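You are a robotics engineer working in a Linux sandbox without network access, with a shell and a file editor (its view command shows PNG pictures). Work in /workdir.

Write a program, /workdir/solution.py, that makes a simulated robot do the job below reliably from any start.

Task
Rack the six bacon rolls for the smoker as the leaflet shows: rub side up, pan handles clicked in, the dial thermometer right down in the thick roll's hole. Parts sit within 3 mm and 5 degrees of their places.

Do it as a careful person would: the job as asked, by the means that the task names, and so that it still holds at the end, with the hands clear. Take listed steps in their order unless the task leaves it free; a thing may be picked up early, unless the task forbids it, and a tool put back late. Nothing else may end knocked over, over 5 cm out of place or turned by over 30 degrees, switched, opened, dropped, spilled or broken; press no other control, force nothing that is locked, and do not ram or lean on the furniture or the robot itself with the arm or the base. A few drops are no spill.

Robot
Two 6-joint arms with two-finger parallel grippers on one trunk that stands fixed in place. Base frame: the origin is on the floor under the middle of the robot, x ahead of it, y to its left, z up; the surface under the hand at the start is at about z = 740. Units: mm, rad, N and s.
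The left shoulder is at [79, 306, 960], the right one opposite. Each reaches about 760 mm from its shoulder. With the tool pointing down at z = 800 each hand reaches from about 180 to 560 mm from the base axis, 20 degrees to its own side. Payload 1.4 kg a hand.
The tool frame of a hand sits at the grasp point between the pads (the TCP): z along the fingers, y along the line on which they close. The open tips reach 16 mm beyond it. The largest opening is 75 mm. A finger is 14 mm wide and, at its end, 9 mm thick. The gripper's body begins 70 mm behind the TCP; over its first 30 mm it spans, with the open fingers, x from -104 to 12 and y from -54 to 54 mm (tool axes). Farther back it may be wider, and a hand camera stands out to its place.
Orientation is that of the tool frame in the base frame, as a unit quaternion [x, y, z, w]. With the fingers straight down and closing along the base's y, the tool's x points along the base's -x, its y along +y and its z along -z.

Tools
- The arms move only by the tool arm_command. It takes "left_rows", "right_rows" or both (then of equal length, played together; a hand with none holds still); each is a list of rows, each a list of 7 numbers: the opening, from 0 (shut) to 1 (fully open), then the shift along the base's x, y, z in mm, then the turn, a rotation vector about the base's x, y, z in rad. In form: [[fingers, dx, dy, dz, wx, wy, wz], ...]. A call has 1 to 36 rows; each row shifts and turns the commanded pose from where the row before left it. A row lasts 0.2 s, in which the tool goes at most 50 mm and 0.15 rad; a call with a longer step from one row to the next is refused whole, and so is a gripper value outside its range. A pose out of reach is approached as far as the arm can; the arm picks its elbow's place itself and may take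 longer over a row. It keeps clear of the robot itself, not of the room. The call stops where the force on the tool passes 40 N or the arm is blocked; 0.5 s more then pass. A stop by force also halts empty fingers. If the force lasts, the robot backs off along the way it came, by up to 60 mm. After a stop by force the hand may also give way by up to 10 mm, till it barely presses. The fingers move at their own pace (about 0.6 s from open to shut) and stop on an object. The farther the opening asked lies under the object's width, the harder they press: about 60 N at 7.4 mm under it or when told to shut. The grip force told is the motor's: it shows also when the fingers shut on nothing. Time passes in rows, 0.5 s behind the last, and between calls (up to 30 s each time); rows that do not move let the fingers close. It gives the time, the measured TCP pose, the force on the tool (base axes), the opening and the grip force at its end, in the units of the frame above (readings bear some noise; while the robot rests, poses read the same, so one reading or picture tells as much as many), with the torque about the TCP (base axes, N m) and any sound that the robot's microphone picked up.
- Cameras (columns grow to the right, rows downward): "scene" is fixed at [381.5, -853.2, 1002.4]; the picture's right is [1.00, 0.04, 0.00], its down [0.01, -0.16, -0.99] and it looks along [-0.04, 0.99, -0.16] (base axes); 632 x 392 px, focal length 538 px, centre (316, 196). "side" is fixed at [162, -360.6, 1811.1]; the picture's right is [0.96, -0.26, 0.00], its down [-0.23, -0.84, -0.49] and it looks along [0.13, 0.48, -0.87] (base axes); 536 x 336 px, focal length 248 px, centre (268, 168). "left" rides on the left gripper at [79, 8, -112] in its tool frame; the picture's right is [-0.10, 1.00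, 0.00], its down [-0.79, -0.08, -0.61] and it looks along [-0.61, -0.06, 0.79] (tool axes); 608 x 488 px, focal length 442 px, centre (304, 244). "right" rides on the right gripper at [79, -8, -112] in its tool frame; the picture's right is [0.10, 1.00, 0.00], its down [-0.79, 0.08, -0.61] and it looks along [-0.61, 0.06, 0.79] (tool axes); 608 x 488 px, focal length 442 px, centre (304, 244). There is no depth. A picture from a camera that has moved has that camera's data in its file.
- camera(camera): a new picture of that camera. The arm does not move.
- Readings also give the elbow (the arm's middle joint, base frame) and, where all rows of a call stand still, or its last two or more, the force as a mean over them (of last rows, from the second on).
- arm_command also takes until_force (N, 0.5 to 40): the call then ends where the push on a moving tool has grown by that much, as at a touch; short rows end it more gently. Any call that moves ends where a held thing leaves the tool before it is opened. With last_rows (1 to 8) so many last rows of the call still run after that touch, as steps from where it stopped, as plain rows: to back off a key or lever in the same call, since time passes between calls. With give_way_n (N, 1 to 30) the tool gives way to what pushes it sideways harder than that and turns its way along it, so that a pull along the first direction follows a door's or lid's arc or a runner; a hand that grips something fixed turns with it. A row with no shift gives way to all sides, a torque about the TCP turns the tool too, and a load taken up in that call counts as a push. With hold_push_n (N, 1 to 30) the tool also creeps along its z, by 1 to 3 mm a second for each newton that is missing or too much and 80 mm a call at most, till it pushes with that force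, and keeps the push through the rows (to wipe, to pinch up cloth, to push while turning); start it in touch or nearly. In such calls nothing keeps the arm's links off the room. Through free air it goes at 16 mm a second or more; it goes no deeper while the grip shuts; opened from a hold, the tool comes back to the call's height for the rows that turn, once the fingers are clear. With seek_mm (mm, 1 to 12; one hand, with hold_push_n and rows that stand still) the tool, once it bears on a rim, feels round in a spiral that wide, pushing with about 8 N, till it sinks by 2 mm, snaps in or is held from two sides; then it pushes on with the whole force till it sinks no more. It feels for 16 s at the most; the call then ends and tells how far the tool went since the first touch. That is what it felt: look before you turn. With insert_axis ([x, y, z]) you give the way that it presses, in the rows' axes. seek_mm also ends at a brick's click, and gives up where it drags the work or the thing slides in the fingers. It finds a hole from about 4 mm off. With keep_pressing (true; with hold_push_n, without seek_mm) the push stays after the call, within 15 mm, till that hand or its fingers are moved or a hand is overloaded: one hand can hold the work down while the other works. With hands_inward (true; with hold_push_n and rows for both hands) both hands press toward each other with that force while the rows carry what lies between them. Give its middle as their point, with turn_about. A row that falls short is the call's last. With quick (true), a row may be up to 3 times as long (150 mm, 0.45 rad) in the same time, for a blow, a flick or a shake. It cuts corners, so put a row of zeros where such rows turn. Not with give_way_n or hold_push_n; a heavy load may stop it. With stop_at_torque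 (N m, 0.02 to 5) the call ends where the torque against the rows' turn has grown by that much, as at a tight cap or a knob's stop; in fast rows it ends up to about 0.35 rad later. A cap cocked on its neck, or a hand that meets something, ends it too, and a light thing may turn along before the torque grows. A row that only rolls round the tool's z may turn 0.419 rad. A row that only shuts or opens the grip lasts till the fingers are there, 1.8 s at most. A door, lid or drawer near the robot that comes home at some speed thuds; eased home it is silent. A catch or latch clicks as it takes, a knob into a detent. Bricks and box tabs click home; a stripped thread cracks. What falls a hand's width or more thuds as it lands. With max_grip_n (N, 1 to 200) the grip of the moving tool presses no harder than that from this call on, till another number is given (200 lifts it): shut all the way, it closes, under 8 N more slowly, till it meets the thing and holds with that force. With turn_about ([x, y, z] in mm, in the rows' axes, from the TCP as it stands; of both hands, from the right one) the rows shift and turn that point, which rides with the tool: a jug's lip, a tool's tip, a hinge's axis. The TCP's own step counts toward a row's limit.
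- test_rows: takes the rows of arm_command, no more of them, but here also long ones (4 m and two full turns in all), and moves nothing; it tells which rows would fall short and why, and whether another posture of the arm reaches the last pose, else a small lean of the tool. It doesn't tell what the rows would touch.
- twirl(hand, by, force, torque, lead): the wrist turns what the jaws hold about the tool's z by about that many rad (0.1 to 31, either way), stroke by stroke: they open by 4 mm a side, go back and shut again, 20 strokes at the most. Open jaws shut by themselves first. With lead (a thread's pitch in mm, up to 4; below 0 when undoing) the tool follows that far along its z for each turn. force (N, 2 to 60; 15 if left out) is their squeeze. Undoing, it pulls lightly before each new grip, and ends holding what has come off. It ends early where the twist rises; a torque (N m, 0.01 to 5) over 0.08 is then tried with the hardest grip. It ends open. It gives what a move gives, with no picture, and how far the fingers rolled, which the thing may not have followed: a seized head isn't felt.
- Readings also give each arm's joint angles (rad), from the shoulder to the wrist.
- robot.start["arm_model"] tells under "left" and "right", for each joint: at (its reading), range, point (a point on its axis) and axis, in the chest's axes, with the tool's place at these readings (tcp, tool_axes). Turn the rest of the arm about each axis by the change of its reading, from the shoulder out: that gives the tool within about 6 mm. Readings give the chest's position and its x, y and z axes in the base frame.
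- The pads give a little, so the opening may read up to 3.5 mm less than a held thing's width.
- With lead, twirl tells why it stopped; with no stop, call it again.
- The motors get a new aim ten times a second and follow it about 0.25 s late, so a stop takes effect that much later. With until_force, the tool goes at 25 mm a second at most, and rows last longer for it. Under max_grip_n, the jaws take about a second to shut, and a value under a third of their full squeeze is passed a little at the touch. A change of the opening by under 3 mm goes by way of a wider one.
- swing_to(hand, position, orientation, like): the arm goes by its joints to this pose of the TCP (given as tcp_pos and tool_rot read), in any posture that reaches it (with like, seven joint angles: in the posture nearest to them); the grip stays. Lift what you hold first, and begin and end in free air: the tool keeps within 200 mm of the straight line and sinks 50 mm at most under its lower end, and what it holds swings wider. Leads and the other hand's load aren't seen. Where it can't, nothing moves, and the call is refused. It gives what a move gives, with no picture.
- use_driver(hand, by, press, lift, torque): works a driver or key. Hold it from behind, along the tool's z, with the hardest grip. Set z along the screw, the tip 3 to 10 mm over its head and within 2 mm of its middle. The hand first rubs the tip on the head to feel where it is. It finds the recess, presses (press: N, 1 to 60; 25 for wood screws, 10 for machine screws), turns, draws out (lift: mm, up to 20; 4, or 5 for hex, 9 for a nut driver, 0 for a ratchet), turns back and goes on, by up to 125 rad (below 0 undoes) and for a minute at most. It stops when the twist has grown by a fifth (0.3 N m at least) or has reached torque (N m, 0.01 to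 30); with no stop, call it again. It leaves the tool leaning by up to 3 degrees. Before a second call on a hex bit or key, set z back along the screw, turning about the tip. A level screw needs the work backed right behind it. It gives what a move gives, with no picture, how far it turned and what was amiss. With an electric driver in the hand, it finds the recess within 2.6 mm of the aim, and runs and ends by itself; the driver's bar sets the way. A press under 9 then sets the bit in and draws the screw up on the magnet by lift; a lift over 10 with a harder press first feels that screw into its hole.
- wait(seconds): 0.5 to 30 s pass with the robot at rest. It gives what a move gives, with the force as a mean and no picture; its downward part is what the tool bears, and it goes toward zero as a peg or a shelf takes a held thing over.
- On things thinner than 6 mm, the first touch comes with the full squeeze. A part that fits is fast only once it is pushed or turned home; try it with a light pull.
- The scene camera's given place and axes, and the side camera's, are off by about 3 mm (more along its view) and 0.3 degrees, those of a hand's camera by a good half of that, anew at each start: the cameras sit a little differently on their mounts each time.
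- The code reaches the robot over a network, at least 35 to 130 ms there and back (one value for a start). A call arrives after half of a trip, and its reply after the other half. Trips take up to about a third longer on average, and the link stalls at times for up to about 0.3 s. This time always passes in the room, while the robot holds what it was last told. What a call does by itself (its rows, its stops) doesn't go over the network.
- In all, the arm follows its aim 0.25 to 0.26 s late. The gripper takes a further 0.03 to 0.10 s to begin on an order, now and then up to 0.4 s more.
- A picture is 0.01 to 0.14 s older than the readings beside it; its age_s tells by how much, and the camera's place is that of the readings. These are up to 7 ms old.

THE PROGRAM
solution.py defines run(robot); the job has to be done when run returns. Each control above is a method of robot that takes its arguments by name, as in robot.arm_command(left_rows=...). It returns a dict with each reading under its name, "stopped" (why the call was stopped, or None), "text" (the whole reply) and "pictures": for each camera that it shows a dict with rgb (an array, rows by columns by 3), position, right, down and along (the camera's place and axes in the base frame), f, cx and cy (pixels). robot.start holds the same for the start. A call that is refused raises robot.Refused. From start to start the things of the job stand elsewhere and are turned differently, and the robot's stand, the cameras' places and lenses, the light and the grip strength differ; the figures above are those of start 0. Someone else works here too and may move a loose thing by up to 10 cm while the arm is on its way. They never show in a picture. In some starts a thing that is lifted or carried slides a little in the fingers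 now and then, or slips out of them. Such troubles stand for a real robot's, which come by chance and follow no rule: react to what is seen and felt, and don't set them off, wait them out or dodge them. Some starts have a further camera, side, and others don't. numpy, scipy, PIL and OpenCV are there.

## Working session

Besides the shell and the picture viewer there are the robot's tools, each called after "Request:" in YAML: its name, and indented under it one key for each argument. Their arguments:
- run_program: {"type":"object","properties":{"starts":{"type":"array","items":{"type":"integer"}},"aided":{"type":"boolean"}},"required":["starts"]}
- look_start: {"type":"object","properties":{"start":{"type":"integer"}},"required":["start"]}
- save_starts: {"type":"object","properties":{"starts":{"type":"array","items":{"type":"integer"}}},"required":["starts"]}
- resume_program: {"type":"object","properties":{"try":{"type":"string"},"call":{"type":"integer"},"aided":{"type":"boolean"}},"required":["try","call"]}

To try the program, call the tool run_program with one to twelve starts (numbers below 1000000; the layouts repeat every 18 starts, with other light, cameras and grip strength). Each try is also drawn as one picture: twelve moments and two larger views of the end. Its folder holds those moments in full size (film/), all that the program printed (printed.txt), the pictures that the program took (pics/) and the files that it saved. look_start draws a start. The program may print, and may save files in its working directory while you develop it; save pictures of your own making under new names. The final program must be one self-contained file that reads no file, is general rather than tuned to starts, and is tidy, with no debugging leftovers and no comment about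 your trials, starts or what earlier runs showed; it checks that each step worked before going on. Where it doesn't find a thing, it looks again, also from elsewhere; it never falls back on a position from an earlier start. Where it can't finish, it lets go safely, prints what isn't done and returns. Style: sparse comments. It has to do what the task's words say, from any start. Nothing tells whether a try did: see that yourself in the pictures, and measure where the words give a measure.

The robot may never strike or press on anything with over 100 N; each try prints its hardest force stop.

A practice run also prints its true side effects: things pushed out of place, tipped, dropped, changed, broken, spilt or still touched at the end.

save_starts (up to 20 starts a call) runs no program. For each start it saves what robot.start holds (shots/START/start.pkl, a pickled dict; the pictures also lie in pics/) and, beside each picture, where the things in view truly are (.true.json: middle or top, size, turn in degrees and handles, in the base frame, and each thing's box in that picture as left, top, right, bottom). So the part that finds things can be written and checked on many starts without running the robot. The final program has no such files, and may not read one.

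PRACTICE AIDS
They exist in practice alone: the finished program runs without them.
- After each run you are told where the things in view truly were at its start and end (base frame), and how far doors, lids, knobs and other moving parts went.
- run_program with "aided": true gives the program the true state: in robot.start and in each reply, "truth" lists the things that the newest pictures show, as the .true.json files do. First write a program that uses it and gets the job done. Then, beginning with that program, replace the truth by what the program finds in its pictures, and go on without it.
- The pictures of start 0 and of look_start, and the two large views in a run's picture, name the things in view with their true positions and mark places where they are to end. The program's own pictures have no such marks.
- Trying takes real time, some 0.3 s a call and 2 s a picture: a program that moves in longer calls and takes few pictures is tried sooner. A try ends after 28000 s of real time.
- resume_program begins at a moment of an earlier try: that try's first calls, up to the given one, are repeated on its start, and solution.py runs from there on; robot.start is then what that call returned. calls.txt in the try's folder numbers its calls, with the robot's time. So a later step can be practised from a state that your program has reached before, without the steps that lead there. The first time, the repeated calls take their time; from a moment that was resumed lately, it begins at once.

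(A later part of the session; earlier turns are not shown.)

```bash
cd /workdir && cat src/d_world.py src/e_plan.py
```

```text
# ---------------------------------------------------------------- what is known

# An arm's errors: joint offsets, joint sag, base shift, a part that changes with posture, and
# the camera's seat.
ARM_ERROR = np.hstack([[.05] * 6, 1e-4, [.015] * 4, 1e-4, [20] * 3, [.6] * 3, [.0025] * 3,
                       [1.8] * 3, [.004] * 3])
POSTURE_ERROR = np.arange(15, 21)
ARM_STATE = {"left": np.arange(27), "right": 27 + np.arange(27)}
SLIP = spread(2, .4, 2, .01, .06, .01)          # in the tool frame
CLOSING = spread(.6, 1.5, .6, .04, .015, .04)
SMOKER = np.array([(200, 900, 700, 400, 230, 260, 0)])


@dataclass(eq=False)
class Thing:
    shape: Shape
    pose: np.ndarray            # in the base frame, or in the camera of the hand that holds it
    state: np.ndarray           # where its pose, and the bias of its matches, are in the filter
    bias_state: np.ndarray
    bias: np.ndarray = 0
    eye: np.ndarray = 0         # from where it was last seen, in its own frame
    holder: str = None
    width: float = 0            # of the fingers round it
    lost: bool = False
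    doubts: int = 0             # looks since it was found lying oddly, till another view agrees


def turned(M):
    """Carries a covariance from a frame's parent axes into the frame's own."""
    return adjoint(pose(M[:3, :3].T))


class World:
    """A Kalman filter over both arms' errors and all things' poses."""

    def __init__(self):
        self.error = {hand: np.zeros(27) for hand in SIDE}
        self.P = spread(ARM_ERROR, ARM_ERROR)
        self.joints, self.things, self.slopes = {}, [], {}
        self.fences = [(TRUNK, np.eye(4)), (SMOKER, np.eye(4))]
        self.edge = 100                             # of the table, at the robot's side
        self.sore = {hand: [] for hand in SIDE}     # tool poses at which something went wrong

    def all(self, *shapes):
        return [t for t in self.things if t.shape in shapes]

    def held(self, hand):
        return next((t for t in self.things if t.holder == hand), None)

    def fade(self, i, keep, sigma):
        self.P[i] *= keep
        self.P[:, i] *= keep
        self.P[i, i] += (1 - keep ** 2) * sigma ** 2

    def correct(self, step):
        for hand in SIDE:
            self.error[hand] += step[ARM_STATE[hand]]
        for thing in self.things:
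            thing.pose = thing.pose @ twist(step[thing.state])
            thing.bias = thing.bias + step[thing.bias_state]

    def measure(self, model):
        """Takes in a measurement; model() gives its miss, slopes and covariance."""
        total = np.zeros(len(self.P))
        for _ in range(2):
            miss, J, R = model()
            K = np.linalg.solve(J @ self.P @ J.T + R, J @ self.P).T
            step = K @ (miss + J @ total) - total
            total += step
            self.correct(step)
        self.P -= K @ J @ self.P
        self.P = (self.P + self.P.T) / 2

    def surprise(self, miss, J, R):
        return miss @ np.linalg.solve(J @ self.P @ J.T + R, miss)

    # the arms

    def moved(self, hand, q):
        if hand in self.joints:
            far, angle = gap(forward(hand, self.joints[hand]), forward(hand, q))
            keep = np.exp(-(far + 200 * angle) / 150)
            self.error[hand][POSTURE_ERROR] *= keep
            self.fade(ARM_STATE[hand][POSTURE_ERROR], keep, ARM_ERROR[POSTURE_ERROR])
        self.joints[hand] = q
        self.slopes.pop(hand, None)

    @staticmethod
    def levers(hand, q):
        heights = forward(hand, np.vstack([q, q + 1e-4 * np.eye(6)]))[:, 2, 3]
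        return (heights[1:] - heights[0]) * 1e4 / 300

    def tool(self, hand, q=None, e=None):
        q = self.joints[hand] if q is None else q
        e = self.error[hand] if e is None else e
        true = q + e[..., :6] + e[..., 6:12] * self.levers(hand, q if q.ndim == 1 else q[0])
        return pose(p=e[..., 12:15]) @ forward(hand, true) @ twist(e[..., 15:21])

    def camera(self, hand, e=None):
        e = self.error[hand] if e is None else e
        return self.tool(hand, e=e) @ twist(e[..., 21:]) @ CAMERA[hand]

    def camera_slopes(self, hand):
        if hand not in self.slopes:
            nudged = self.camera(hand, self.error[hand] + 1e-5 * np.eye(27))
            self.slopes[hand] = untwist(inv(self.camera(hand)) @ nudged).T * 1e5
        return self.slopes[hand]

    def sure_of(self, hand):
        """Whether pictures have told where this hand's camera points."""
        J, i = self.camera_slopes(hand)[3:], ARM_STATE[hand]
        return np.trace(J @ self.P[np.ix_(i, i)] @ J.T) < .07 ** 2

    def joints_for(self, hand, tool):
        """The readings at which the tool truly has this pose."""
        e = self.error[hand]
        true = backward(hand, pose(p=-e[12:15]) @ tool @ inv(twist(e[15:21])))
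        q = true - e[:6]
        if q.ndim == 1:
            q = q - e[6:12] * self.levers(hand, np.maximum(q, JOINT_LOW))
        q[..., 2] = np.minimum(q[..., 2], true[..., 2] + .12)
        return q

    # the things

    def where(self, thing):
        return self.camera(thing.holder) @ thing.pose if thing.holder else thing.pose

    def in_tool(self, thing):
        return inv(self.tool(thing.holder)) @ self.where(thing)

    def in_camera(self, thing, hand):
        """The thing's pose in a camera, and how that changes with the filter's state."""
        M = inv(self.camera(hand)) @ self.where(thing)
        J = np.zeros((6, len(self.P)))
        J[:, thing.state] = np.eye(6)
        J[:, ARM_STATE[hand]] -= adjoint(inv(M)) @ self.camera_slopes(hand)
        if thing.holder:
            J[:, ARM_STATE[thing.holder]] += (adjoint(inv(thing.pose))
                                              @ self.camera_slopes(thing.holder))
        return M, J

    def add(self, shape):
        self.things.append(Thing(shape, np.eye(4), *(len(self.P) + np.arange(12).reshape(2, 6))))
        self.P = np.pad(self.P, (0, 12))
        return self.things[-1]

    def reset(self, thing, M, covariance):
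        self.fade(thing.state, 0, 0)
        self.fade(thing.bias_state, 0, 1)
        thing.pose, thing.bias, thing.lost = M, np.zeros(6), False
        self.loosen(thing, covariance)

    def reframe(self, thing, M):
        """Puts a thing's frame at M in its present frame."""
        F = np.eye(len(self.P))
        F[np.ix_(thing.state, thing.state)] = adjoint(inv(M))
        thing.pose, self.P = thing.pose @ M, F @ self.P @ F.T

    def loosen(self, thing, covariance):
        self.P[np.ix_(thing.state, thing.state)] += covariance

    def slack(self, thing, size):
        """Covariance for having slipped in the fingers, or having been pushed."""
        if thing.holder:
            A = adjoint(inv(self.in_tool(thing)))
            return A @ SLIP @ A.T * size ** 2
        if thing.shape.grasps is None:
            return spread(2, 2, .01, 1e-4, 1e-4, .015) * size ** 2
        return spread(2, 2, 1, .04, .02, .03) * size ** 2

    def hand_over(self, thing, hand):
        """From now on the thing rides with this hand, or with None stays where it is."""
        arm, F = hand or thing.holder, np.eye(len(self.P))
        M = inv(self.camera(arm)) @ self.where(thing)
        F[np.ix_(thing.state, ARM_STATE[arm])] = ((-1 if hand else 1) * adjoint(inv(M))
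                                                  @ self.camera_slopes(arm))
        self.P = F @ self.P @ F.T
        thing.pose, thing.holder = M if hand else self.where(thing), hand

    def compare(self, thing, hand, found):
        """A match's miss, slopes and noise. Most of its error lasts while the view does."""
        M, J = self.in_camera(thing, hand)
        size = np.repeat([1, 50], 3)
        values, axes = np.linalg.eigh(found.covariance * np.outer(size, size))
        J[:, thing.bias_state] = L = axes * np.sqrt(2 * values) @ axes.T / size[:, None]
        return untwist(inv(M) @ found.pose) - L @ thing.bias, J, found.covariance / 2

    def update(self, thing, hand, found):
        self.measure(lambda: self.compare(thing, hand, found))

    def new_view(self, thing, M):
        eye = inv(M)[:3, 3]
        keep = np.exp(-2 * norm(eye - thing.eye) / norm(eye))
        thing.eye, thing.bias = eye, keep * thing.bias
        self.fade(thing.bias_state, keep, 1)

    def rests(self, thing, anchor, height):
        """Takes in that a thing rests at this height in the anchor's frame, if that can be so."""
        def model():
            hand = thing.holder or "left"
            (A, JA), (B, JB) = self.in_camera(anchor, hand), self.in_camera(thing, hand)
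            M = inv(A) @ B
            J = M[2, :3] @ (JB - adjoint(inv(M)) @ JA)[:3]
            return np.array([height - M[2, 3]]), J[None], spread(.4)

        if self.surprise(*model()) < 12:
            self.measure(model)

    # pictures

    def blockers(self, hand, *skip):
        frames, halves = [np.zeros((0, 4, 4))], [np.zeros((0, 3))]
        for thing in self.things:
            if thing.shape.solid and not thing.lost and thing not in skip:
                frames.append(inv(self.where(thing) @ pose(p=thing.shape.boxes[:, :3])))
                halves.append(thing.shape.boxes[:, 3:6])
        return np.vstack(frames) @ self.camera(hand), np.vstack(halves)

    def track(self, picture):
        """Matches the known things. Gives for each one in sight whether it was there."""
        hand, seen, gone = picture.hand, {}, []
        for thing in self.things:
            M, J = self.in_camera(thing, hand)
            if thing.lost or not picture.shows(apply(M, thing.shape.hull)).any():
                continue
            self.loosen(thing, self.slack(thing, .03))
            self.new_view(thing, M)
            S, blockers = J @ self.P @ J.T + spread([.4] * 3, [.004] * 3), self.blockers(hand, thing)
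            for size in (0, 1, 3):
                slack = self.slack(thing, size)
                least = .3 if size else thing.shape.glimpse
                found = match(picture, thing.shape, M, S + slack, blockers, least)
                if found is None:
                    break
                before = self.P.copy()
                self.loosen(thing, slack)
                seen[thing] = bool(found.quality > thing.shape.good
                                   and self.surprise(*self.compare(thing, hand, found)) < 20)
                if seen[thing]:
                    self.update(thing, hand, found)
                    thing.doubts = 0
                    break
                self.P = before
                if found.share < .5:
                    del seen[thing]
                elif size == 3 and found.quality < .6 * thing.shape.good and not thing.holder:
                    gone.append(thing)
        for thing in gone:
            thing.lost = thing.shape not in BOARDS and any(seen.values())
        return seen

    def discover(self, picture, shapes, seen):
        """Searches a picture for things of these shapes, besides those seen in it."""
        hand, shape, sure = picture.hand, shapes[0], self.sure_of(picture.hand)

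        def known():
            return [t for t in self.all(*shapes) if seen.get(t, sure and not t.lost)]

        def missing():
            return sum(s.count for s in shapes) - len(known())

        for k, rest in enumerate(shape.rests):
            if not missing():
                return
            hits = scan(picture, self.camera(hand), rest,
                        [self.where(t)[:3, 3] for t in known()], self.edge, missing() + 5)
            hits = [hit for hit in self.hints(shape) + hits
                    if self.clearance((hit[:3, 3] + (0, 0, TABLE + 30))[None, None], *self.things) > 0]
            for hit in hits[:missing() + 2 + len(self.hints(shape))]:
                best = missing() and self.examine(picture, shapes, k, hit)
                if best and not any(seen.get(t) and self.overlap(t, best[1])
                                    for t in self.all(*shapes)):
                    thing = self.adopt(hand, seen, *best)
                    if thing:
                        seen[thing] = True
                        thing.doubts = max(thing.doubts, int(k > 0 or best[1][2, 2] < .9))

    def hints(self, shape):
        """Where a board would be if the things that stand upright were in its blocks."""
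        if shape is RACK_BOARD:
            spots = [chain(t.pose, QUARTERS[1::2], pose(p=-HANDLE_BLOCKS)) for t in self.all(HANDLE)]
        elif shape is MEAT_BOARD:
            spots = [chain(pose(p=t.pose[:3, 3]), QUARTERS, shift(*-BLOCK))
                     for t in self.all(THERMOMETER)]
        else:
            return []
        return [shift(*M[:2, 3]) @ rz(np.arctan2(M[1, 0], M[0, 0]))
                for group in spots[:1] for M in group]

    def overlap(self, thing, M):
        return norm(self.where(thing)[:3, 3] - M[:3, 3]) < 30

    def examine(self, picture, shapes, k, spot):
        """The best match among the shapes and their variants at a spot on the table."""
        hand, best = picture.hand, None
        arm = self.P[np.ix_(ARM_STATE[hand], ARM_STATE[hand])]
        near = [t for t in self.all(*shapes) if self.overlap(t, spot @ shapes[0].rests[k].pose)]
        blockers = self.blockers(hand, *near)
        for n, variant in enumerate(shapes[0].rests[k].variants):
            for shape in shapes:
                rest, sigma = shape.rests[k].pose, shape.rests[k].sigma
                M = spot @ rest @ variant
                A = turned(rest @ variant)
                guess = inv(self.camera(hand)) @ M
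                J = adjoint(inv(guess)) @ self.camera_slopes(hand)
                S = J @ arm @ J.T
                # The search has already told where in the picture it is.
                across = np.c_[guess[:2, :3], np.zeros((2, 3))] @ S
                S -= across.T @ np.linalg.solve(across[:, :3] @ guess[:2, :3].T + np.eye(2), across)
                least = .42 if shape.grasps is None else .6
                found = match(picture, shape, guess, S + A @ spread(sigma) @ A.T, blockers,
                              least - .1)
                if (found and found.share > least and found.quality > shape.good + .07
                        and (best is None or found.quality > best[3].quality)):
                    free = spread(np.add(sigma, (40, 40, 0, 0, 0, .4)))
                    best = shape, M, A @ free @ A.T, found
            if n % 2 and best and best[3].quality > best[0].good + .18:
                break
        return best

    def adopt(self, hand, seen, shape, M, covariance, found):
        others = sorted((t for t in self.all(shape) if not seen.get(t) and not t.holder),
                        key=lambda t: norm(t.pose[:3, 3] - M[:3, 3]))
        for thing, twin in itertools.product(others, HEADINGS[:1 + shape.two_way]):
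            A = adjoint(twin)
            alike = Match(found.pose @ twin, A @ found.covariance @ A.T, found.quality, found.share)
            if not thing.lost and self.surprise(*self.compare(thing, hand, alike)) < 40:
                self.update(thing, hand, alike)
                return thing
        thing = next((t for t in others if t.lost or self.overlap(t, M)), None)
        if thing is None and len(self.all(shape)) < shape.count:
            thing = self.add(shape)
        if thing:
            self.reset(thing, M, covariance)
            self.update(thing, hand, found)
        return thing

    # room

    def clearance(self, points, *skip):
        """For each set of points, how far it keeps from everything (up to 30 mm)."""
        least = np.minimum(points[..., 2].min(-1) - TABLE, 30)
        bodies = [(t.shape.boxes, t.pose) for t in self.things
                  if not (t.holder or t.lost or t in skip)]
        which = np.repeat(np.arange(len(points)), points.shape[1])
        points = points.reshape(-1, 3)
        for boxes, M in bodies + self.fences:
            local = apply(inv(M), points)
            near = np.all((local > (boxes[:, :3] - boxes[:, 3:6]).min(0) - 30)
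                          & (local < (boxes[:, :3] + boxes[:, 3:6]).max(0) + 30), 1)
            np.minimum.at(least, which[near], box_distance(local[near], boxes))
        return least


# ---------------------------------------------------------------- planning

STEP_COST = 12
RUN_UP = 70                     # mm that the hand comes in and goes off along its fingers


@dataclass(eq=False)
class Place:
    anchor: Thing
    offset: np.ndarray
    final: bool = False
    cost: float = 0
    deeper: float = 0           # than the thing's usual depth

    def pose(self, height=0):
        return self.anchor.pose @ shift(z=height) @ self.offset

    def feet(self, shape):
        heights = shape.hull @ self.offset[2, :3]
        return shape.hull[heights < heights.min() + 3]


def free_places(world, thing, board, stances=np.eye(4), drop=0):
    """Places at the roomiest spots on a board."""
    shape = thing.shape
    points = shape.hull if shape.skin is None else shape.skin[::7, :3]
    spots = grid(np.arange(-105, 106, 15), np.arange(-60, 61, 15), [12])
    reach = np.ptp(shape.hull, axis=0).max() / 2
    rings = np.vstack([circle((0, 0, 30), r, 16)[:, :3] for r in np.arange(10, reach + 30, 15)])
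    around = apply(board.pose, (spots[:, None] + rings).reshape(-1, 1, 3))
    room = world.clearance(around, thing).reshape(len(spots), -1).mean(1) - norm(spots) / 300
    offsets = []
    for _ in range(3):
        spot = spots[room.argmax()]
        room[norm(spots - spot) < 70] = -np.inf
        for M in chain(rz(degrees(0, 315, 45)), stances):
            offsets.append(shift(*spot[:2], 10 + drop - (points @ M[2, :3]).min()) @ M)
    clear = world.clearance(apply(board.pose @ shift(z=12) @ offsets, points), thing)
    return [Place(board, M) for M, c in zip(offsets, clear) if c > 8]


def lift(shape):
    return 80 if shape is THERMOMETER else shape.depth + 18


def open_for(width, room):
    return np.minimum(width + room, FULL_OPENING)


def grasp_costs(world, thing, hand, at, grasps, widths, leeway):
    """How awkward each grasp is, with the thing at each pose; inf where it cannot be done."""
    tools = (at[:, None] @ grasps).reshape(-1, 4, 4)
    openings = np.tile(open_for(widths, 8), len(at))
    shut = hand_points(hand, 0)
    slide, outer = hand_points(hand, 1) - shut, ConvexHull(shut).vertices
    shut, slide = np.vstack([shut, shut[outer] - (0, 0, RUN_UP)]), np.vstack([slide, slide[outer]])
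    down, lean = -tools[:, 2, 2], abs(tools[:, 2, 1])
    fair = down > -.1 if thing.shape.plugs else (down > .3 - .1 * leeway) & (lean < .72 + .1 * leeway)
    lowest = (tools[:, 2, :3] @ shut[outer].T).min(1) + tools[:, 2, 3]
    i = np.flatnonzero(fair & (lowest > TABLE - 4))
    free, costs = np.ones(len(i)), np.full(len(tools), np.inf)
    for up, back in ((lift(thing.shape), 0), (0, RUN_UP), (0, 0)):
        q = world.joints_for(hand, shift(z=up) @ tools[i] @ shift(z=-back))
        free = np.minimum(free, joint_room(q))
        ok = free > -.05 * leeway
        ok[ok] = allowed(hand, q[ok])
        i, free = i[ok], free[ok]
    for part in np.array_split(np.arange(len(i)), 1 + len(i) // 2000):
        k = i[part]
        clear = world.clearance(apply(tools[k], shut + slide * openings[k, None, None]), thing)
        costs[k] = (np.where(clear > .5 - 3.5 * leeway, 0, np.inf) + 3 * np.maximum(-clear, 0)
                    + (np.arccos(down[k].clip(-1, 1)) / .5) ** 2 + (lean[k] / .2) ** 2
                    + 5 * ramp(-free[part], -.25, 0) ** 2 + 4 * ramp(-clear, -8, 0) ** 2)
    for sore in world.sore[hand]:
        far = norm(tools[i, :3, 3] - sore[:3, 3])
        turned_by = norm((tools[i] - sore)[:, :3, :3].reshape(-1, 9))
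        costs[i] += 6 * np.exp(-(far / 30) ** 2 - (turned_by / .45) ** 2)
    return costs.reshape(len(at), len(grasps))


class Plan:
    """The cheapest way to bring a thing to a goal, setting it down at stops if need be."""

    def __init__(self, world, thing, goals, stops=(), leeway=0):
        self.world, self.thing, self.places, self.leeway = world, thing, [*goals, *stops], leeway
        self.at = np.reshape([p.pose() for p in self.places], (-1, 4, 4))
        self.to_go = np.array([p.cost for p in goals] + [np.inf] * len(stops))
        if stops:
            costs = self.costs(self.at)
            for _ in range(3):
                onward = (costs + self.to_go[:, None]).min(0)
                self.to_go = np.minimum(self.to_go, STEP_COST + (costs + onward).min(1))

    def costs(self, at, which=slice(None)):
        """For each pose, the costs of the left hand's grasps and then of the right hand's."""
        shape = self.thing.shape
        return np.hstack([shape.dislike[which] / 2
                          + grasp_costs(self.world, self.thing, hand, at, shape.grasps[which],
                                        shape.widths[which], self.leeway) for hand in SIDE])

    def pick(self):
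        """Cost, hand, grasp and width for taking the thing where it lies."""
        shape = self.thing.shape
        here = self.costs(self.thing.pose[None]).reshape(2, -1)
        which, useful = np.flatnonzero(here.min(0) < np.inf), self.to_go < np.inf
        if not len(which):
            return np.inf, None
        onward = self.costs(self.at[useful], which) + self.to_go[useful, None]
        costs = here[:, which].ravel() + onward.min(0, initial=np.inf)
        hand, k = divmod(costs.argmin(), len(which))
        return costs.min(), list(SIDE)[hand], shape.grasps[which[k]], shape.widths[which[k]]

    def put(self):
        """Cost and place for setting the thing down as it sits in the hand."""
        grasp = inv(self.world.in_tool(self.thing))[None]
        costs = grasp_costs(self.world, self.thing, self.thing.holder, self.at, grasp,
                            np.array([self.thing.width + 2]), self.leeway + 1)[:, 0] + self.to_go
        return min(zip(costs, self.places), key=lambda pair: pair[0], default=(np.inf, None))


def joint_path(start, end, rise):
    """From one posture to another, with the wrist raised on the way."""
    t = np.linspace(0, 1, 61)[:, None]
    edge = .22 * (rise > 0)
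    along = ramp(t, edge / 2, 1 - edge / 2)
    q = start + (end - start) * along
    reach = 20 + 264 * np.sin(q[:, 1:2]) + 252 * np.sin(q[:, 1:2] + q[:, 2:3] - .24)
    bump = np.sin(np.pi / 2 * ramp(np.minimum(t, 1 - t), 0, .22))
    q = q + bump * rise / np.maximum(reach, 200) * np.array([0, -1, 0, 1, 0, 0])
    return np.clip(q, np.minimum(JOINT_LOW, np.minimum(start, end)), JOINT_HIGH)


def vantages(hand, target, distances):
    """Tool poses from which the hand's camera sees the target clear of the fingers."""
    tools = chain(rz(degrees(-180, 160, 20)), ry(-degrees(0, 40, 10)), DOWN)
    cameras = tools @ CAMERA[hand]
    ray = cameras[:, :3, :3] @ unit(np.array([0, -.24, 1]))
    return np.vstack([pose(p=target - d * ray - cameras[:, :3, 3]) @ tools for d in distances])
```

```bash
cd /workdir && cat src/f_hands.py
```

```text
# ---------------------------------------------------------------- moving and looking

class Mishap(Exception):
    """A step went wrong and is to be tried anew."""


PARKED = {hand: shift(260, 430 * s, 1000) @ rz(.6 * s) @ DOWN for hand, s in SIDE.items()}


def camera_pose(data):
    u, _, v = np.linalg.svd(np.c_[data["right"], data["down"], data["along"]])
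    return pose(u @ v, data["position"])


class Hands:
    def __init__(self, robot):
        self.robot, self.world = robot, World()
        self.fingers = {hand: 1.0 for hand in SIDE}
        self.parked, self.sounds, self.last_goal = set(), [], None
        self.take(robot.start)
        # Where each tool would read if its joints did not stick.
        self.aim = {hand: self.reading(hand) for hand in SIDE}
        self.mount = {hand: inv(self.reading(hand)) @ camera_pose(robot.start["pictures"][hand])
                      for hand in SIDE}

    def take(self, reply):
        self.reply = reply
        self.sounds += re.findall("snap|pop", str(reply.get("heard")))
        for hand in SIDE:
            self.world.moved(hand, backward(hand, self.reading(hand)))

    def reading(self, hand):
        return pose(Rotation.from_quat(self.reply[hand + "_tool_rot"]).as_matrix(),
                    self.reply[hand + "_tcp_pos"])

    def width(self, hand):
        return self.reply[hand + "_gripper_width"]

    def command(self, hand, steps, **options):
        """Plays rows of shifts and turns. Gives why they stopped, if they did."""
        self.parked.discard(hand)
        for first in range(0, len(steps), 36):
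            rows = [[self.fingers[hand], *map(float, step)] for step in steps[first:first + 36]]
            try:
                self.take(self.robot.arm_command(**{hand + "_rows": rows}, **options))
            except self.robot.Refused as refusal:
                self.aim[hand] = self.reading(hand)
                raise Mishap(str(refusal)) from None
            stopped, thing = self.reply["stopped"], self.world.held(hand)
            if stopped:
                self.aim[hand] = self.reading(hand)
            if thing and ("left the tool" in str(stopped) or self.width(hand) < thing.width / 2):
                self.world.hand_over(thing, None)
                self.aim[hand], thing.lost = self.reading(hand), True
                raise Mishap(f"the {thing.shape.name} slipped out")
            if stopped:
                return stopped
        return None

    def follow(self, hand, path, pace, touching=False, **options):
        """Goes through poses as the arm reads them, gently at both ends."""
        path = np.concatenate([self.aim[hand][None], path])
        far, angle = gap(path[:-1], path[1:])
        length = np.r_[0, np.cumsum(np.maximum(far / pace, angle / min(.11, pace / 250)) + 1e-6)]
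        count = int(length[-1] + 1 + (length[-1] > 2))
        weights = np.minimum(1, np.minimum(np.arange(count), np.arange(count)[::-1]) / 2 + .5)
        marks = np.r_[0, np.cumsum(weights)] / weights.sum() * length[-1]
        i = np.searchsorted(length, marks).clip(1, len(path) - 1)
        part = (marks - length[i - 1]) / (length[i] - length[i - 1])
        poses = path[i - 1] @ twist(untwist(inv(path[i - 1]) @ path[i]) * part[:, None])
        turns = poses[1:, :3, :3] @ poses[:-1, :3, :3].swapaxes(1, 2)
        steps = np.c_[np.diff(poses[:, :3, 3], axis=0), Rotation.from_matrix(turns).as_rotvec()]
        self.aim[hand] = path[-1]
        stopped = self.command(hand, np.vstack([steps, np.zeros(6)]), **options)
        if not touching:
            short = untwist(inv(self.reading(hand)) @ self.aim[hand])
            self.aim[hand] = self.reading(hand) @ twist(short * min(.5, 1 / (norm(short) + .01)))
        return stopped

    def move(self, hand, tool, pace=12, **options):
        """Goes straight to a true pose of the tool."""
        q = self.world.joints_for(hand, tool)
        if joint_room(q) < -.06:
            raise Mishap("out of reach")
        return self.follow(hand, forward(hand, q)[None], pace, **options)

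    def settle(self, hand, tool, tolerance, points=np.zeros((1, 3))):
        """Repeats a move till these points of the tool are there; their height matters less."""
        misses = []
        for _ in range(7):
            now = self.world.tool(hand)
            miss = (apply(now, points) - apply(tool, points)) * (1, 1, min(tolerance / 2, 1))
            misses.append(norm(miss).max())
            if misses[-1] < tolerance and gap(now, tool)[1] < .02:
                return
            pressed = len(misses) > 1 and norm(np.array(self.reply[hand + "_ft_force"])) > 16
            if pressed or len(misses) > 3 and min(misses[-3:]) > tolerance + 3:
                raise Mishap("the hand does not get there")
            if self.move(hand, tool, 8):
                raise Mishap("the hand met something")

    def set_fingers(self, hand, opening, **options):
        self.fingers[hand] = float(np.clip(opening / FULL_OPENING, 0, 1))
        self.command(hand, np.zeros((1, 6)), **options)

    def body(self, hand):
        """Points on the gripper and on what it holds, in the tool frame."""
        points, thing = hand_points(hand, self.width(hand)), self.world.held(hand)
        if thing:
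            points = np.vstack([points, apply(self.world.in_tool(thing), thing.shape.hull)])
        return points

    def travel(self, hand, tool):
        """Goes over everything in the way to a true pose, with the other arm out of the way."""
        world = self.world
        for other in SIDE.keys() - self.parked - {hand}:
            self.park(other)
        self.swing(hand, world.joints_for(hand, tool))

    def swing(self, hand, end):
        world, body, best = self.world, self.body(hand), None
        for rise in (0, 30, 60, 100, 150, 200):
            q = joint_path(world.joints[hand], end, rise)
            tools = world.tool(hand, q)
            clear = world.clearance(apply(tools, body))
            gone = norm(tools[:, None, :3, 3] - tools[[0, -1], :3, 3])
            spare = (clear - np.minimum((clear[[0, -1]] - 1 + gone / 6).min(1), 24)).min()
            if best is None or spare > best[0]:
                best = spare, q
            if spare >= 0:
                break
        if self.follow(hand, forward(hand, best[1][1:]), 26 if world.held(hand) else 38):
            raise Mishap("the arm met something")

    def park(self, hand):
        self.swing(hand, backward(hand, PARKED[hand]))
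        self.parked.add(hand)

    def see(self, hand, *wanted):
        """Takes a picture, follows up the known things, and searches it for the wanted shapes."""
        data = self.robot.camera(camera=hand)["pictures"][hand]
        self.world.moved(hand, backward(hand, camera_pose(data) @ inv(self.mount[hand])))
        picture = Picture(data, hand, self.width(hand))
        seen = self.world.track(picture) if self.world.sure_of(hand) else {}
        for shapes in wanted:
            self.world.discover(picture, shapes, seen)
        return seen

    def look(self, hands, target, points, weights, distances, before):
        """Goes where a camera sees the most of the weighted points, from a new side if it can."""
        world, best = self.world, None
        for hand in hands:
            lens = Lens(self.robot.start["pictures"][hand], hand, self.width(hand))
            tools = vantages(hand, target, distances)
            q = world.joints_for(hand, tools)
            ok = (joint_room(q) > .05) & allowed(hand, q)
            if ok.any():
                body = apply(tools[ok], self.body(hand))
                ok[ok] = (world.clearance(body) > 29) & (body[..., 2].min(1) > TABLE + 125)
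            if not ok.any():
                continue
            tools, q = tools[ok], q[ok]
            X = apply(inv(tools @ CAMERA[hand]), points)
            steep = ((tools @ CAMERA[hand])[:, 2:3, 3] - points[:, 2]) / norm(X)
            shown = lens.shows(X, 12) * ramp(-X[..., 2], -750, -400) * ramp(steep, .35, .8)
            score = shown @ weights / weights.sum() * (1 - .04 * norm(q - world.joints[hand]))
            score *= (300 / norm(X).mean(1)) ** .3
            for old in before:
                far, angle = gap(old, tools)
                score *= 1 - .8 * np.exp(-(far / 150) ** 2 - (angle / .7) ** 2)
            k = score.argmax()
            if best is None or score[k] > best[0]:
                best = score[k], hand, tools[k], shown[k]
        if best is None:
            return None, np.zeros(len(points))
        _, hand, tool, shown = best
        self.travel(hand, tool)
        before.append(tool)
        return hand, shown

    def look_at(self, thing, before, *wanted, hands=None):
        M = self.world.where(thing)
        points = apply(M, thing.shape.hull)
        size = np.ptp(thing.shape.hull, axis=0).max()
        for hand in hands or sorted(SIDE, key=lambda h: (h in self.parked, -SIDE[h] * M[1, 3])):
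            if self.look([hand], points.mean(0), points, np.ones(len(points)),
                         np.array([160, 210, 260]) + .6 * size, before)[0]:
                return self.see(hand, *wanted).get(thing)
        return None

    def search(self, near, *wanted):
        """Looks over the table from a spot outward till all things of these shapes are known."""
        def missing():
            return [s for shapes in wanted for s in shapes
                    if sum(not t.lost for t in self.world.all(s)) < s.count]

        world, before = self.world, []
        cells = grid(np.arange(world.edge + 45, 730, 30), np.arange(-660, 680, 30), [TABLE + 25])
        weights = .02 + 1 / (1 + (norm(cells[:, :2] - near[:2]) / 170) ** 4)
        for _ in range(36):
            if thing := next((t for t in world.things if t.doubts), None):
                thing.doubts += 1
                self.look_at(thing, before, kin(thing.shape))
                if thing.lost or thing.doubts > 3:
                    thing.lost, thing.doubts = True, 0
                continue
            if not missing():
                return
            crowd = np.exp(-(norm(cells[:, None] - cells) / 110) ** 2) @ weights
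            target = cells[crowd.argmax()]
            hands = [h for h in SIDE if SIDE[h] * target[1] > -150 and world.sure_of(h)]
            hand, shown = self.look(hands or list(SIDE), target, cells, weights, (330, 420), before)
            weights *= 1 - np.maximum(.85 * shown ** .5, .5 * (norm(cells - target) < 100))
            if hand:
                self.see(hand, *[shapes for shapes in wanted if set(shapes) & set(missing())])
        if needed := [s.name for s in missing() if s not in BOARDS]:
            raise Stuck("not found: " + ", ".join(needed))
```

```bash
cd /workdir && cat src/g_job.py; cat dev/tail.py
```

```text
# ---------------------------------------------------------------- picking and placing

class Worker(Hands):
    def locate(self, thing):
        """Looks at a thing from other sides, and searches for it if it is not there."""
        before, last = [], thing.pose
        for _ in range(2):
            if thing.lost or self.look_at(thing, before):
                break
        else:
            thing.lost = True
        if thing.lost:
            self.search(last[:3, 3], kin(thing.shape))

    def approach(self, hand, goal, *things):
        """Travels to goal() and makes sure that the things which it rests on are still there."""
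        first = goal()
        self.travel(hand, first)
        seen = self.see(hand)
        found = any(seen.get(thing) for thing in things)
        if not found:
            self.locate(things[0])
        far, angle = gap(first, goal())
        if any(t.lost for t in self.world.things) and not self.world.held(hand):
            raise Mishap("something has moved")
        if far > 20 or angle > .2:
            raise Mishap(f"the {things[0].shape.name} has moved")
        if not found:
            self.travel(hand, goal())
            self.see(hand)

    def watch(self, hand, thing):
        if self.see(hand).get(thing) is False:
            thing.lost = True
            raise Mishap(f"the {thing.shape.name} is gone")

    def pick(self, thing, hand, grasp, width):
        world, shape = self.world, thing.shape
        openings = open_for(width, np.array([14, 11, 8]))
        clear = world.clearance(apply(thing.pose @ grasp, [hand_points(hand, o) for o in openings]), thing)
        opening = openings[np.minimum(clear, 3).round().argmax()]
        self.fingers[hand] = opening / FULL_OPENING
        self.last_goal = hand, thing.pose @ grasp
        self.approach(hand, lambda: thing.pose @ grasp @ shift(z=-RUN_UP), thing)
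        for distance in (25, 0):
            self.settle(hand, thing.pose @ grasp @ shift(z=-distance), 2)
            self.watch(hand, thing)
        self.settle(hand, thing.pose @ grasp, 1.2)
        self.set_fingers(hand, 0, max_grip_n=shape.squeeze)
        if abs(self.width(hand) + 1.5 - width) > 3 + width / 6:
            self.set_fingers(hand, opening)
            thing.lost = True
            raise Mishap(f"missed the {shape.name}")
        up = thing.pose[:3, 2] if shape.plugs and thing.pose[2, 2] > .9 else np.array(UP)
        world.hand_over(thing, hand)
        thing.width = self.width(hand)
        if self.move(hand, pose(p=lift(shape) * up) @ world.tool(hand), pace=6):
            raise Mishap(f"the {shape.name} is caught")
        A = adjoint(inv(world.in_tool(thing)))
        world.loosen(thing, A @ CLOSING @ A.T)
        self.see(hand)

    def tool_over(self, thing, place, height):
        return place.pose(height) @ inv(self.world.in_tool(thing))

    def off(self, thing, place):
        """How far the thing's feet are beside their place, and how far above it."""
        miss = apply(inv(place.anchor.pose) @ self.world.where(thing), place.feet(thing.shape))
        miss -= apply(place.offset, place.feet(thing.shape))
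        return norm(miss[:, :2]).max(), miss[:, 2].mean()

    def line_up(self, thing, place, height, tolerance):
        for _ in range(3):
            feet = apply(self.world.in_tool(thing), place.feet(thing.shape))
            self.settle(thing.holder, self.tool_over(thing, place, height), .8 * tolerance, feet)
            self.watch(thing.holder, place.anchor)
            aside, above = self.off(thing, place)
            if aside < tolerance and abs(above - height) < 2.5:
                return

    def lower(self, thing, place, height):
        """Goes down without correcting for what stops it. Gives the height that it got to."""
        self.move(thing.holder, self.tool_over(thing, place, height), pace=3, touching=True)
        return self.off(thing, place)[1]

    def lay(self, thing, place):
        """Brings a thing to just over its place, so that it drags nothing; True if it is there."""
        self.line_up(thing, place, thing.shape.depth + 4 if thing.shape is RACK else 9, 2.5)
        self.line_up(thing, place, 2, 1.2 if place.final else 2.5)
        return self.off(thing, place)[1] < 6

    def plug(self, thing, place):
        """Pushes a thing's pins right down into their holes; True if that worked."""
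        depth = thing.shape.depth + place.deeper
        for _ in range(3):
            self.line_up(thing, place, depth + 4, 1)
            self.sounds.clear()
            if self.lower(thing, place, depth - 8) < depth - 3.5:
                for push in (-5, -9, -13):
                    down = self.lower(thing, place, push) < 1.5
                    if self.clicked() if thing.shape is HANDLE else down:
                        return True
            self.move(thing.holder, self.tool_over(thing, place, depth + 8), pace=4)
            self.world.loosen(thing, self.world.slack(thing, 1))
            self.see(thing.holder)
        return False

    def clicked(self):
        return self.sounds[-1:] == ["snap"]

    def put(self, thing, place, *landmarks):
        world, shape, hand = self.world, thing.shape, thing.holder
        world.loosen(thing, world.slack(thing, .15))
        self.last_goal = hand, self.tool_over(thing, place, 0)
        self.approach(hand, lambda: self.tool_over(thing, place, shape.depth + place.deeper + 30),
                      place.anchor, *landmarks)
        if not (self.plug if shape.plugs and place.offset[2, 2] > .9 else self.lay)(thing, place):
            raise Mishap(f"the {shape.name} does not go down")
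        self.let_go(hand)
        if place.final and not shape.plugs:
            world.rests(thing, place.anchor, place.offset[2, 3])

    def let_go(self, hand):
        thing, tool = self.world.held(hand), self.world.tool(hand)
        self.world.hand_over(thing, None)
        self.set_fingers(hand, max(self.width(hand) + 9, 36))
        self.move(hand, tool @ shift(z=-60), pace=8)
        self.world.loosen(thing, self.world.slack(thing, .7))
        if not self.see(hand).get(thing):
            self.locate(thing)

    def back_off(self):
        if self.last_goal:
            self.world.sore[self.last_goal[0]].append(self.last_goal[1])
        self.last_goal = None
        for hand in SIDE.keys() - self.parked:
            tool = self.world.tool(hand)
            if tool[2, 3] < TABLE + 150:
                with suppress(Mishap):
                    away = shift(z=40) @ tool if self.world.held(hand) else tool @ shift(z=-50)
                    self.move(hand, away, pace=8)


# ---------------------------------------------------------------- the job

@dataclass(eq=False)
class Slot:
    name: str
    shape: Shape
    offset: np.ndarray          # in the pan, or for the thermometer in the thick roll
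    on: "Slot" = None


ROW = 60.4
FAR_RACK = Slot("far rack", RACK, shift(ROW, 0, PAN_FLOOR))
NEAR_RACK = Slot("near rack", RACK, shift(-ROW, 0, PAN_FLOOR))
THICK_ROLL = Slot("thick roll", THICK, shift(-ROW, 0, 41), NEAR_RACK)
STEPS = [[FAR_RACK, NEAR_RACK],
         [Slot("far right roll", SLIM, shift(ROW, -78, 36), FAR_RACK),
          Slot("far middle roll", SLIM, shift(ROW, 0, 36), FAR_RACK),
          Slot("far left roll", SLIM, shift(ROW, 78, 36), FAR_RACK),
          Slot("near right roll", SLIM, shift(-ROW, -78, 36), NEAR_RACK),
          Slot("near left roll", SLIM, shift(-ROW, 78, 36), NEAR_RACK)],
         [THICK_ROLL],
         [Slot("thermometer", THERMOMETER, shift(z=HOLE_TOP + 81 - THERMOMETER.depth), THICK_ROLL)],
         [Slot("left handle", HANDLE, shift(0, 139, 8 + GRIP)),
          Slot("right handle", HANDLE, shift(0, -139, 8 + GRIP))]]
SLOTS = sum(STEPS, [])


class Job(Worker):
    def __init__(self, robot):
        super().__init__(robot)
        self.done, self.tries = {}, Counter()

    @property
    def pan(self):
        return self.world.all(PAN)[0]

    def survey(self):
        world = self.world
        for hand in SIDE:
            self.park(hand)
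        self.search(np.array([420, 0]), [PAN])
        self.face_pan()
        # The table begins before the pan, and the leaflet leans back behind it.
        world.edge = self.pan.pose[0, 3] - 215
        world.fences.append((np.array([[100, 0, 150, 100, 380, 150, 0]], float),
                             shift(*self.pan.pose[:2, 3], TABLE) @ shift(200) @ ry(.45)))
        for hand, wanted in (("left", (ROLLS, [THERMOMETER], [MEAT_BOARD])),
                             ("right", ([RACK], [HANDLE], [RACK_BOARD]))):
            before, matched = [], 0
            while matched < 2 and len(before) < 8:
                matched += bool(self.look_at(self.pan, before, [PAN], hands=[hand]))
            self.search(self.pan.pose[:2, 3] + (0, 330 * SIDE[hand]), *wanted)

    def face_pan(self):
        if self.pan.pose[0, 0] < 0:
            self.world.reframe(self.pan, rz(np.pi))

    def find_lost(self):
        """Searches for what has been moved. What was in the pan has gone along with it."""
        world, pan = self.world, self.pan
        if pan.lost or any(t.lost for t in self.done.values()):
            old = pan.pose
            self.locate(pan)
            self.face_pan()
            if gap(old, pan.pose)[0] > 8:
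                for thing in self.done.values():
                    if thing.lost or self.miss(thing, self.slot_of(thing)) > 2:
                        world.reset(thing, pan.pose @ inv(old) @ thing.pose, world.slack(thing, 3))
        for thing in world.things:
            if thing.lost:
                self.locate(thing)
        self.face_pan()

    def slot_of(self, thing):
        return next(slot for slot in self.done if self.done[slot] is thing)

    def targets(self, slot, final=True):
        if slot.shape is THERMOMETER:
            roll, = self.world.all(THICK)
            return [Place(roll, slot.offset @ M, final) for M in rz(degrees(0, 345, 15))]
        offset = slot.offset
        if slot.on in self.done:
            # A roll goes halfway between its place in the pan and its place on the rack.
            rack = inv(self.pan.pose) @ self.done[slot.on].pose
            cradle = rack @ (0, offset[1, 3] * np.sign(rack[1, 1]), 0, 1)
            offset = shift(*np.clip(cradle - offset[:, 3], -4, 4)[:2] / 2) @ offset
        return [Place(self.pan, offset @ M, final) for M in HEADINGS[:1 + slot.shape.two_way]]

    def spare_places(self, thing, slot):
        """Where a thing can be set down, to be taken anew or by the other hand."""
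        world, shape = self.world, thing.shape
        places = [place for other in SLOTS if shape.two_way and other.shape is shape
                  and other is not slot and other not in self.done
                  for place in self.targets(other, final=False)]
        for board in world.all(RACK_BOARD if shape.two_way else MEAT_BOARD):
            if shape is HANDLE:
                other, = (t.pose[:3, 3] for t in world.all(HANDLE) if t is not thing)
                places += [Place(board, M)
                           for M in chain(pose(p=HANDLE_BLOCKS + (0, 0, GRIP - 22)), QUARTERS[1::2])
                           if norm(other - (board.pose @ M)[:3, 3]) > 60]
            elif shape is THERMOMETER:
                spins = rz(degrees(0, 330, 30))
                places += [Place(board, shift(*BLOCK[:2], 99) @ M, deeper=30) for M in spins]
                places += free_places(world, thing, board, ry(np.pi / 2) @ spins)
            else:
                places += free_places(world, thing, board)
        return places

    def righting_places(self, thing):
        """Places at which a roll is more upright; from a small tilt it rolls back by itself."""
        places = [place for board in self.world.all(MEAT_BOARD) for place in
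                  free_places(self.world, thing, board, rx(degrees(-120, 120, 15)), drop=6)]
        for place in places:
            place.cost = 60 * max(np.arccos(place.offset[2, 2]) - .45, 0)
        return places

    def plan(self, thing, slot, choose):
        """The next move towards a slot, or with None to anywhere out of the way."""
        world = self.world
        if slot is None:
            return choose(Plan(world, thing, self.spare_places(thing, slot), leeway=1))
        if thing.shape in ROLLS and world.where(thing)[2, 2] < .7:
            return choose(Plan(world, thing, self.righting_places(thing)))
        choice = choose(Plan(world, thing, self.targets(slot)))
        if choice[0] > 2 * STEP_COST:
            choice = choose(Plan(world, thing, self.targets(slot), self.spare_places(thing, slot)))
        if choice[0] == np.inf:
            choice = choose(Plan(world, thing, self.targets(slot), self.spare_places(thing, slot), 1))
        return choice

    def miss(self, thing, slot):
        """How far a thing is off a slot, as a share of what is allowed."""
        places, M = self.targets(slot), self.world.where(thing)
        if slot.shape.plugs:
            aside, above = min(self.off(thing, place) for place in places)
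            return max(aside / 7, abs(above) / 3.5)
        far, angle = gap(np.array([place.pose() for place in places]), M)
        return np.maximum(far / 3, angle / np.radians(5)).min()

    def in_place(self, thing, slot, limit):
        """Whether a thing sits well enough; in doubt, it is looked at from other sides."""
        limit, before = min(limit + .05 * self.tries[slot], 1.15), []
        while limit < self.miss(thing, slot) < 2 and len(before) < 2:
            if self.look_at(thing, before) is None:
                break
        return self.miss(thing, slot) < limit

    def take_one(self, things, slot):
        """Picks up the thing that is the easiest to bring to the slot."""
        if len(things) > 1:
            things.sort(key=lambda t: Plan(self.world, t, self.targets(slot)).pick()[0])
        for thing in things:
            cost, *how = self.plan(thing, slot, Plan.pick)
            if cost < np.inf:
                return self.pick(thing, *how)
        raise Stuck(f"found no way to take the {things[0].shape.name}")

    def set_down(self, thing, slot):
        cost, place = self.plan(thing, slot, Plan.put)
        if cost == np.inf:
            cost, place = self.plan(thing, None, Plan.put)
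        if cost == np.inf:
            raise Stuck(f"found no place for the {thing.shape.name}")
        landmarks = [t for t in self.world.things
                     if t is not thing and not t.lost and place.anchor.shape is not THICK
                     and (t in self.done.values()) == (place.anchor is self.pan)]
        self.put(thing, place, *landmarks)
        if place.final:
            if self.in_place(thing, slot, .7) and (thing.shape is not HANDLE or self.clicked()):
                self.done[slot] = thing
            else:
                raise Mishap("it does not sit right")

    def work_on(self, slot):
        world = self.world
        self.find_lost()
        on_top = [s for s in SLOTS if s in self.done and s.on and slot in (s.on, s.on.on)]
        if not any(t.holder for t in world.things):
            if on_top:
                self.take_one([self.done.pop(on_top[-1])], None)
            else:
                loose = [t for t in world.all(slot.shape) if t not in self.done.values()]
                in_pan = [t for t in loose if abs((inv(self.pan.pose) @ t.pose)[:2, 3]).max() < 160]
                self.take_one(in_pan or loose, slot)
        thing, = (t for t in world.things if t.holder)
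        self.set_down(thing, slot if thing.shape is slot.shape else None)

    def inspect(self, step):
        """Looks over the work so far from both sides, and reopens the slots that are not right."""
        before = []
        for thing in self.done.values():
            self.world.loosen(thing, self.world.slack(thing, .4))
        for hand in SIDE:
            self.look_at(self.pan, before, hands=[hand])
        self.find_lost()
        for slot, thing in list(self.done.items()):
            if not self.in_place(thing, slot, .75 if slot in step else .95):
                print(f"{slot.name}: it is out of place")
                del self.done[slot]

    def finish(self):
        for step in STEPS:
            slots, checked = SLOTS[:SLOTS.index(step[-1]) + 1], False
            while (slot := next((s for s in slots if s not in self.done), None)) or not checked:
                if self.tries[slot] >= 14:
                    raise Stuck("too many tries")
                try:
                    self.work_on(slot) if slot else self.inspect(step)
                    checked = not slot
                except Mishap as mishap:
                    print(f"{slot.name if slot else 'check'}: {mishap}")
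                    self.back_off()
                self.tries[slot] += 1

    def leave(self):
        """Sets down whatever is held, and takes the hands away."""
        for hand in SIDE:
            with suppress(Mishap, Stuck):
                if self.world.held(hand):
                    self.set_down(self.world.held(hand), None)
            with suppress(Mishap, Stuck):
                if self.world.held(hand):
                    self.command(hand, np.tile((0, 0, -8, 0, 0, 0), (36, 1)), until_force=12)
                    self.let_go(hand)
        self.back_off()
        for hand in SIDE:
            with suppress(Mishap):
                self.park(hand)


def run(robot):
    job = Job(robot)
    try:
        job.survey()
        job.finish()
    except (Stuck, Mishap) as why:
        print(f"Stopped: {why}. Not done:", ", ".join(s.name for s in SLOTS if s not in job.done))
    job.leave()


# ================================================================ development only
import pickle, time, traceback
np.set_printoptions(precision=1, suppress=True, linewidth=200)
NAMES = {'pan': 'blue drip pan', 'rack': 'wire cradle rack', 'slim roll': 'slim bacon roll', 'thick roll': 'thick bacon roll', 'thermometer': 'dial meat thermometer', 'handle': 'red pan handle', 'rack board': 'rack board', 'meat board': 'white meat board'}
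MID = {'pan': 15, 'rack': 13.5, 'thermometer': -40.5, 'handle': -31, 'rack board': 18, 'meat board': 40}
LOG = dict(calls=[], sees=[]); MATCHES = []
def note(*a): print(*a, file=open('notes.txt', 'a'))
def snapshot(w):
    return dict(error={h: e.copy() for h, e in w.error.items()}, P=w.P.astype('f4'), joints=dict(w.joints), fences=list(w.fences), things=[(t.shape.name, t.pose.copy(), t.holder, t.lost) for t in w.things], extra=[(t.bias, t.eye, t.width) for t in w.things])
def short(t, w): return f"{t.shape.name.replace(' roll','').replace(' board','B').replace('mometer','')}{w.all(t.shape).index(t) if t.shape.count > 1 else ''}"
class Tap:
    def __init__(s, robot): s.r = robot; s.n = 0; s.start = robot.start; s.Refused = robot.Refused; s.truth = None
    def __getattr__(s, name):
        def call(**kw):
            r = getattr(s.r, name)(**kw); s.n += 1
            if name == 'camera': s.truth = r.get('truth'); s.data = r['pictures'][kw['camera']]
            else:
                LOG['calls'].append((s.n, name, kw, {k: v for k, v in r.items() if k not in ('pictures', 'truth')}))
                ex = [l for l in r['text'].split('\n') if not l.startswith(('left_', 'right_', 'chest', 'time', 'left joints', 'right joints', 'stops so far'))]
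                h = 'left' if 'left_rows' in kw else 'right'
                if ex: note(f'   #{s.n}', ' | '.join(ex)[:260], 'F', r[h + '_ft_force'])
            return r
        return call
_match = match
def match(picture, shape, guess, *a):
    m = _match(picture, shape, guess, *a); MATCHES.append((shape.name, guess, m and (m.pose, m.quality, m.share))); return m
_see = Hands.see
def see(self, hand, *wanted):
    w = self.world; pre = snapshot(w); MATCHES.clear(); t0 = time.process_time(); seen = _see(self, hand, *wanted); tap = self.robot
    LOG['sees'].append(dict(n=tap.n, hand=hand, mount=self.mount[hand], pre=pre, post=snapshot(w), width=self.width(hand), truth=tap.truth, matches=list(MATCHES), wanted=[[s.name for s in ss] for ss in wanted], data={k: v for k, v in tap.data.items() if k != 'rgb'}))
    out = []; pan = w.all(PAN); tp = [t for t in tap.truth or [] if t['name'] == NAMES['pan']]
    if tp: tap.pan = shift(*tp[0]['centre'][:2], TABLE) @ rz(np.radians(tp[0]['yaw'] + 90))
    for t, ok in seen.items():
        M = inv(w.camera(hand)) @ w.where(t); ms = [m[2] for m in MATCHES if m[0] == t.shape.name and m[2] and norm(m[2][0][:3, 3] - M[:3, 3]) < 30]
        s = short(t, w) + ('' if ok else '!!') + (f' {max(m[1] for m in ms):.2f}/{ms[-1][2]:.1f}' + '*' * min(len(ms) - 1, 2) if ms else '')
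        tr = [u for u in tap.truth or [] if u['name'] == NAMES[t.shape.name]]
        if tr and pan and 'pan' in tap.__dict__ and t.shape is not PAN:
            G = tap.pan @ inv(pan[0].pose)
            if G[0, 0] < 0: G = tap.pan @ rz(np.pi) @ inv(pan[0].pose)
            W = G @ w.where(t) @ shift(z=MID.get(t.shape.name, 0)); u = min(tr, key=lambda u: norm(u['centre'] - W[:3, 3])); e = W[:3, 3] - u['centre']
            per = 180 if t.shape.name in ('rack', 'handle') else 360
            ey = 0 if t.shape is THERMOMETER else (np.degrees(np.arctan2(W[1, 0], W[0, 0])) - u['yaw'] - 90 + per / 2) % per - per / 2
            et = np.degrees(np.arccos(min(W[2, 2], 1))) - u['tilt']
            if abs(e).max() > 1.3 or abs(ey) > 1.5 or abs(et) > 2.5 or t.holder: s += f' ({e[0]:.1f},{e[1]:.1f},{e[2]:.1f};{ey:.0f},{et:.0f})'
        out.append(s)
    note(f' #{tap.n} {hand[0]} {time.process_time() - t0:.1f}s', ', '.join(out)); return seen
Hands.see = see
def vd(M): v = untwist(M); return np.r_[v[:3], np.degrees(v[3:])]
def traced(name, say):
    f = getattr(Job, name)
    def g(self, *a, **k):
        note(name.upper(), say(self, *a, **k)); return f(self, *a, **k)
    setattr(Job, name, g)
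traced('work_on', lambda s, slot, *a: slot.name)
traced('locate', lambda s, t: short(t, s.world))
traced('inspect', lambda s, step: step[0].name)
traced('back_off', lambda s: '')
traced('pick', lambda s, t, h, g, w: f'{short(t, s.world)} {h} w={w:.0f} at {t.pose[:3, 3]} z={(t.pose @ g)[:3, 2].round(2).tolist()} y={(t.pose @ g)[:3, 1].round(2).tolist()}')
traced('put', lambda s, t, p, *a: f'{short(t, s.world)} w={s.width(t.holder)} final={p.final} at {p.pose()[:3, 3]} z={(p.pose() @ inv(s.world.in_tool(t)))[:3, 2].round(2).tolist()} intool {s.world.in_tool(t)[:3, 3]}')
_put = Job.put
def put(self, t, p, *a):
    self.robot.cur = (t, p, self)
    try: return _put(self, t, p, *a)
    finally: self.robot.cur = None; note('  => off', vd(inv(p.pose()) @ self.world.where(t)))
Job.put = put
_move = Hands.move
def move(self, hand, tool, *a, **k):
    r = _move(self, hand, tool, *a, **k); cur = self.robot.__dict__.get('cur')
    if cur and cur[0].holder: note(f'     m#{self.robot.n}', vd(inv(cur[1].pose()) @ self.world.where(cur[0])), 'F', self.reply[hand + '_ft_force'])
    return r
Hands.move = move
_run = run
def Mishap_init(s, *a): note('MISHAP', *a); Exception.__init__(s, *a)
Mishap.__init__ = Mishap_init
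def run(robot):
    try: _run(Tap(robot))
    except Exception: print(traceback.format_exc())
    pickle.dump(LOG, open('log.pkl', 'wb'))
```

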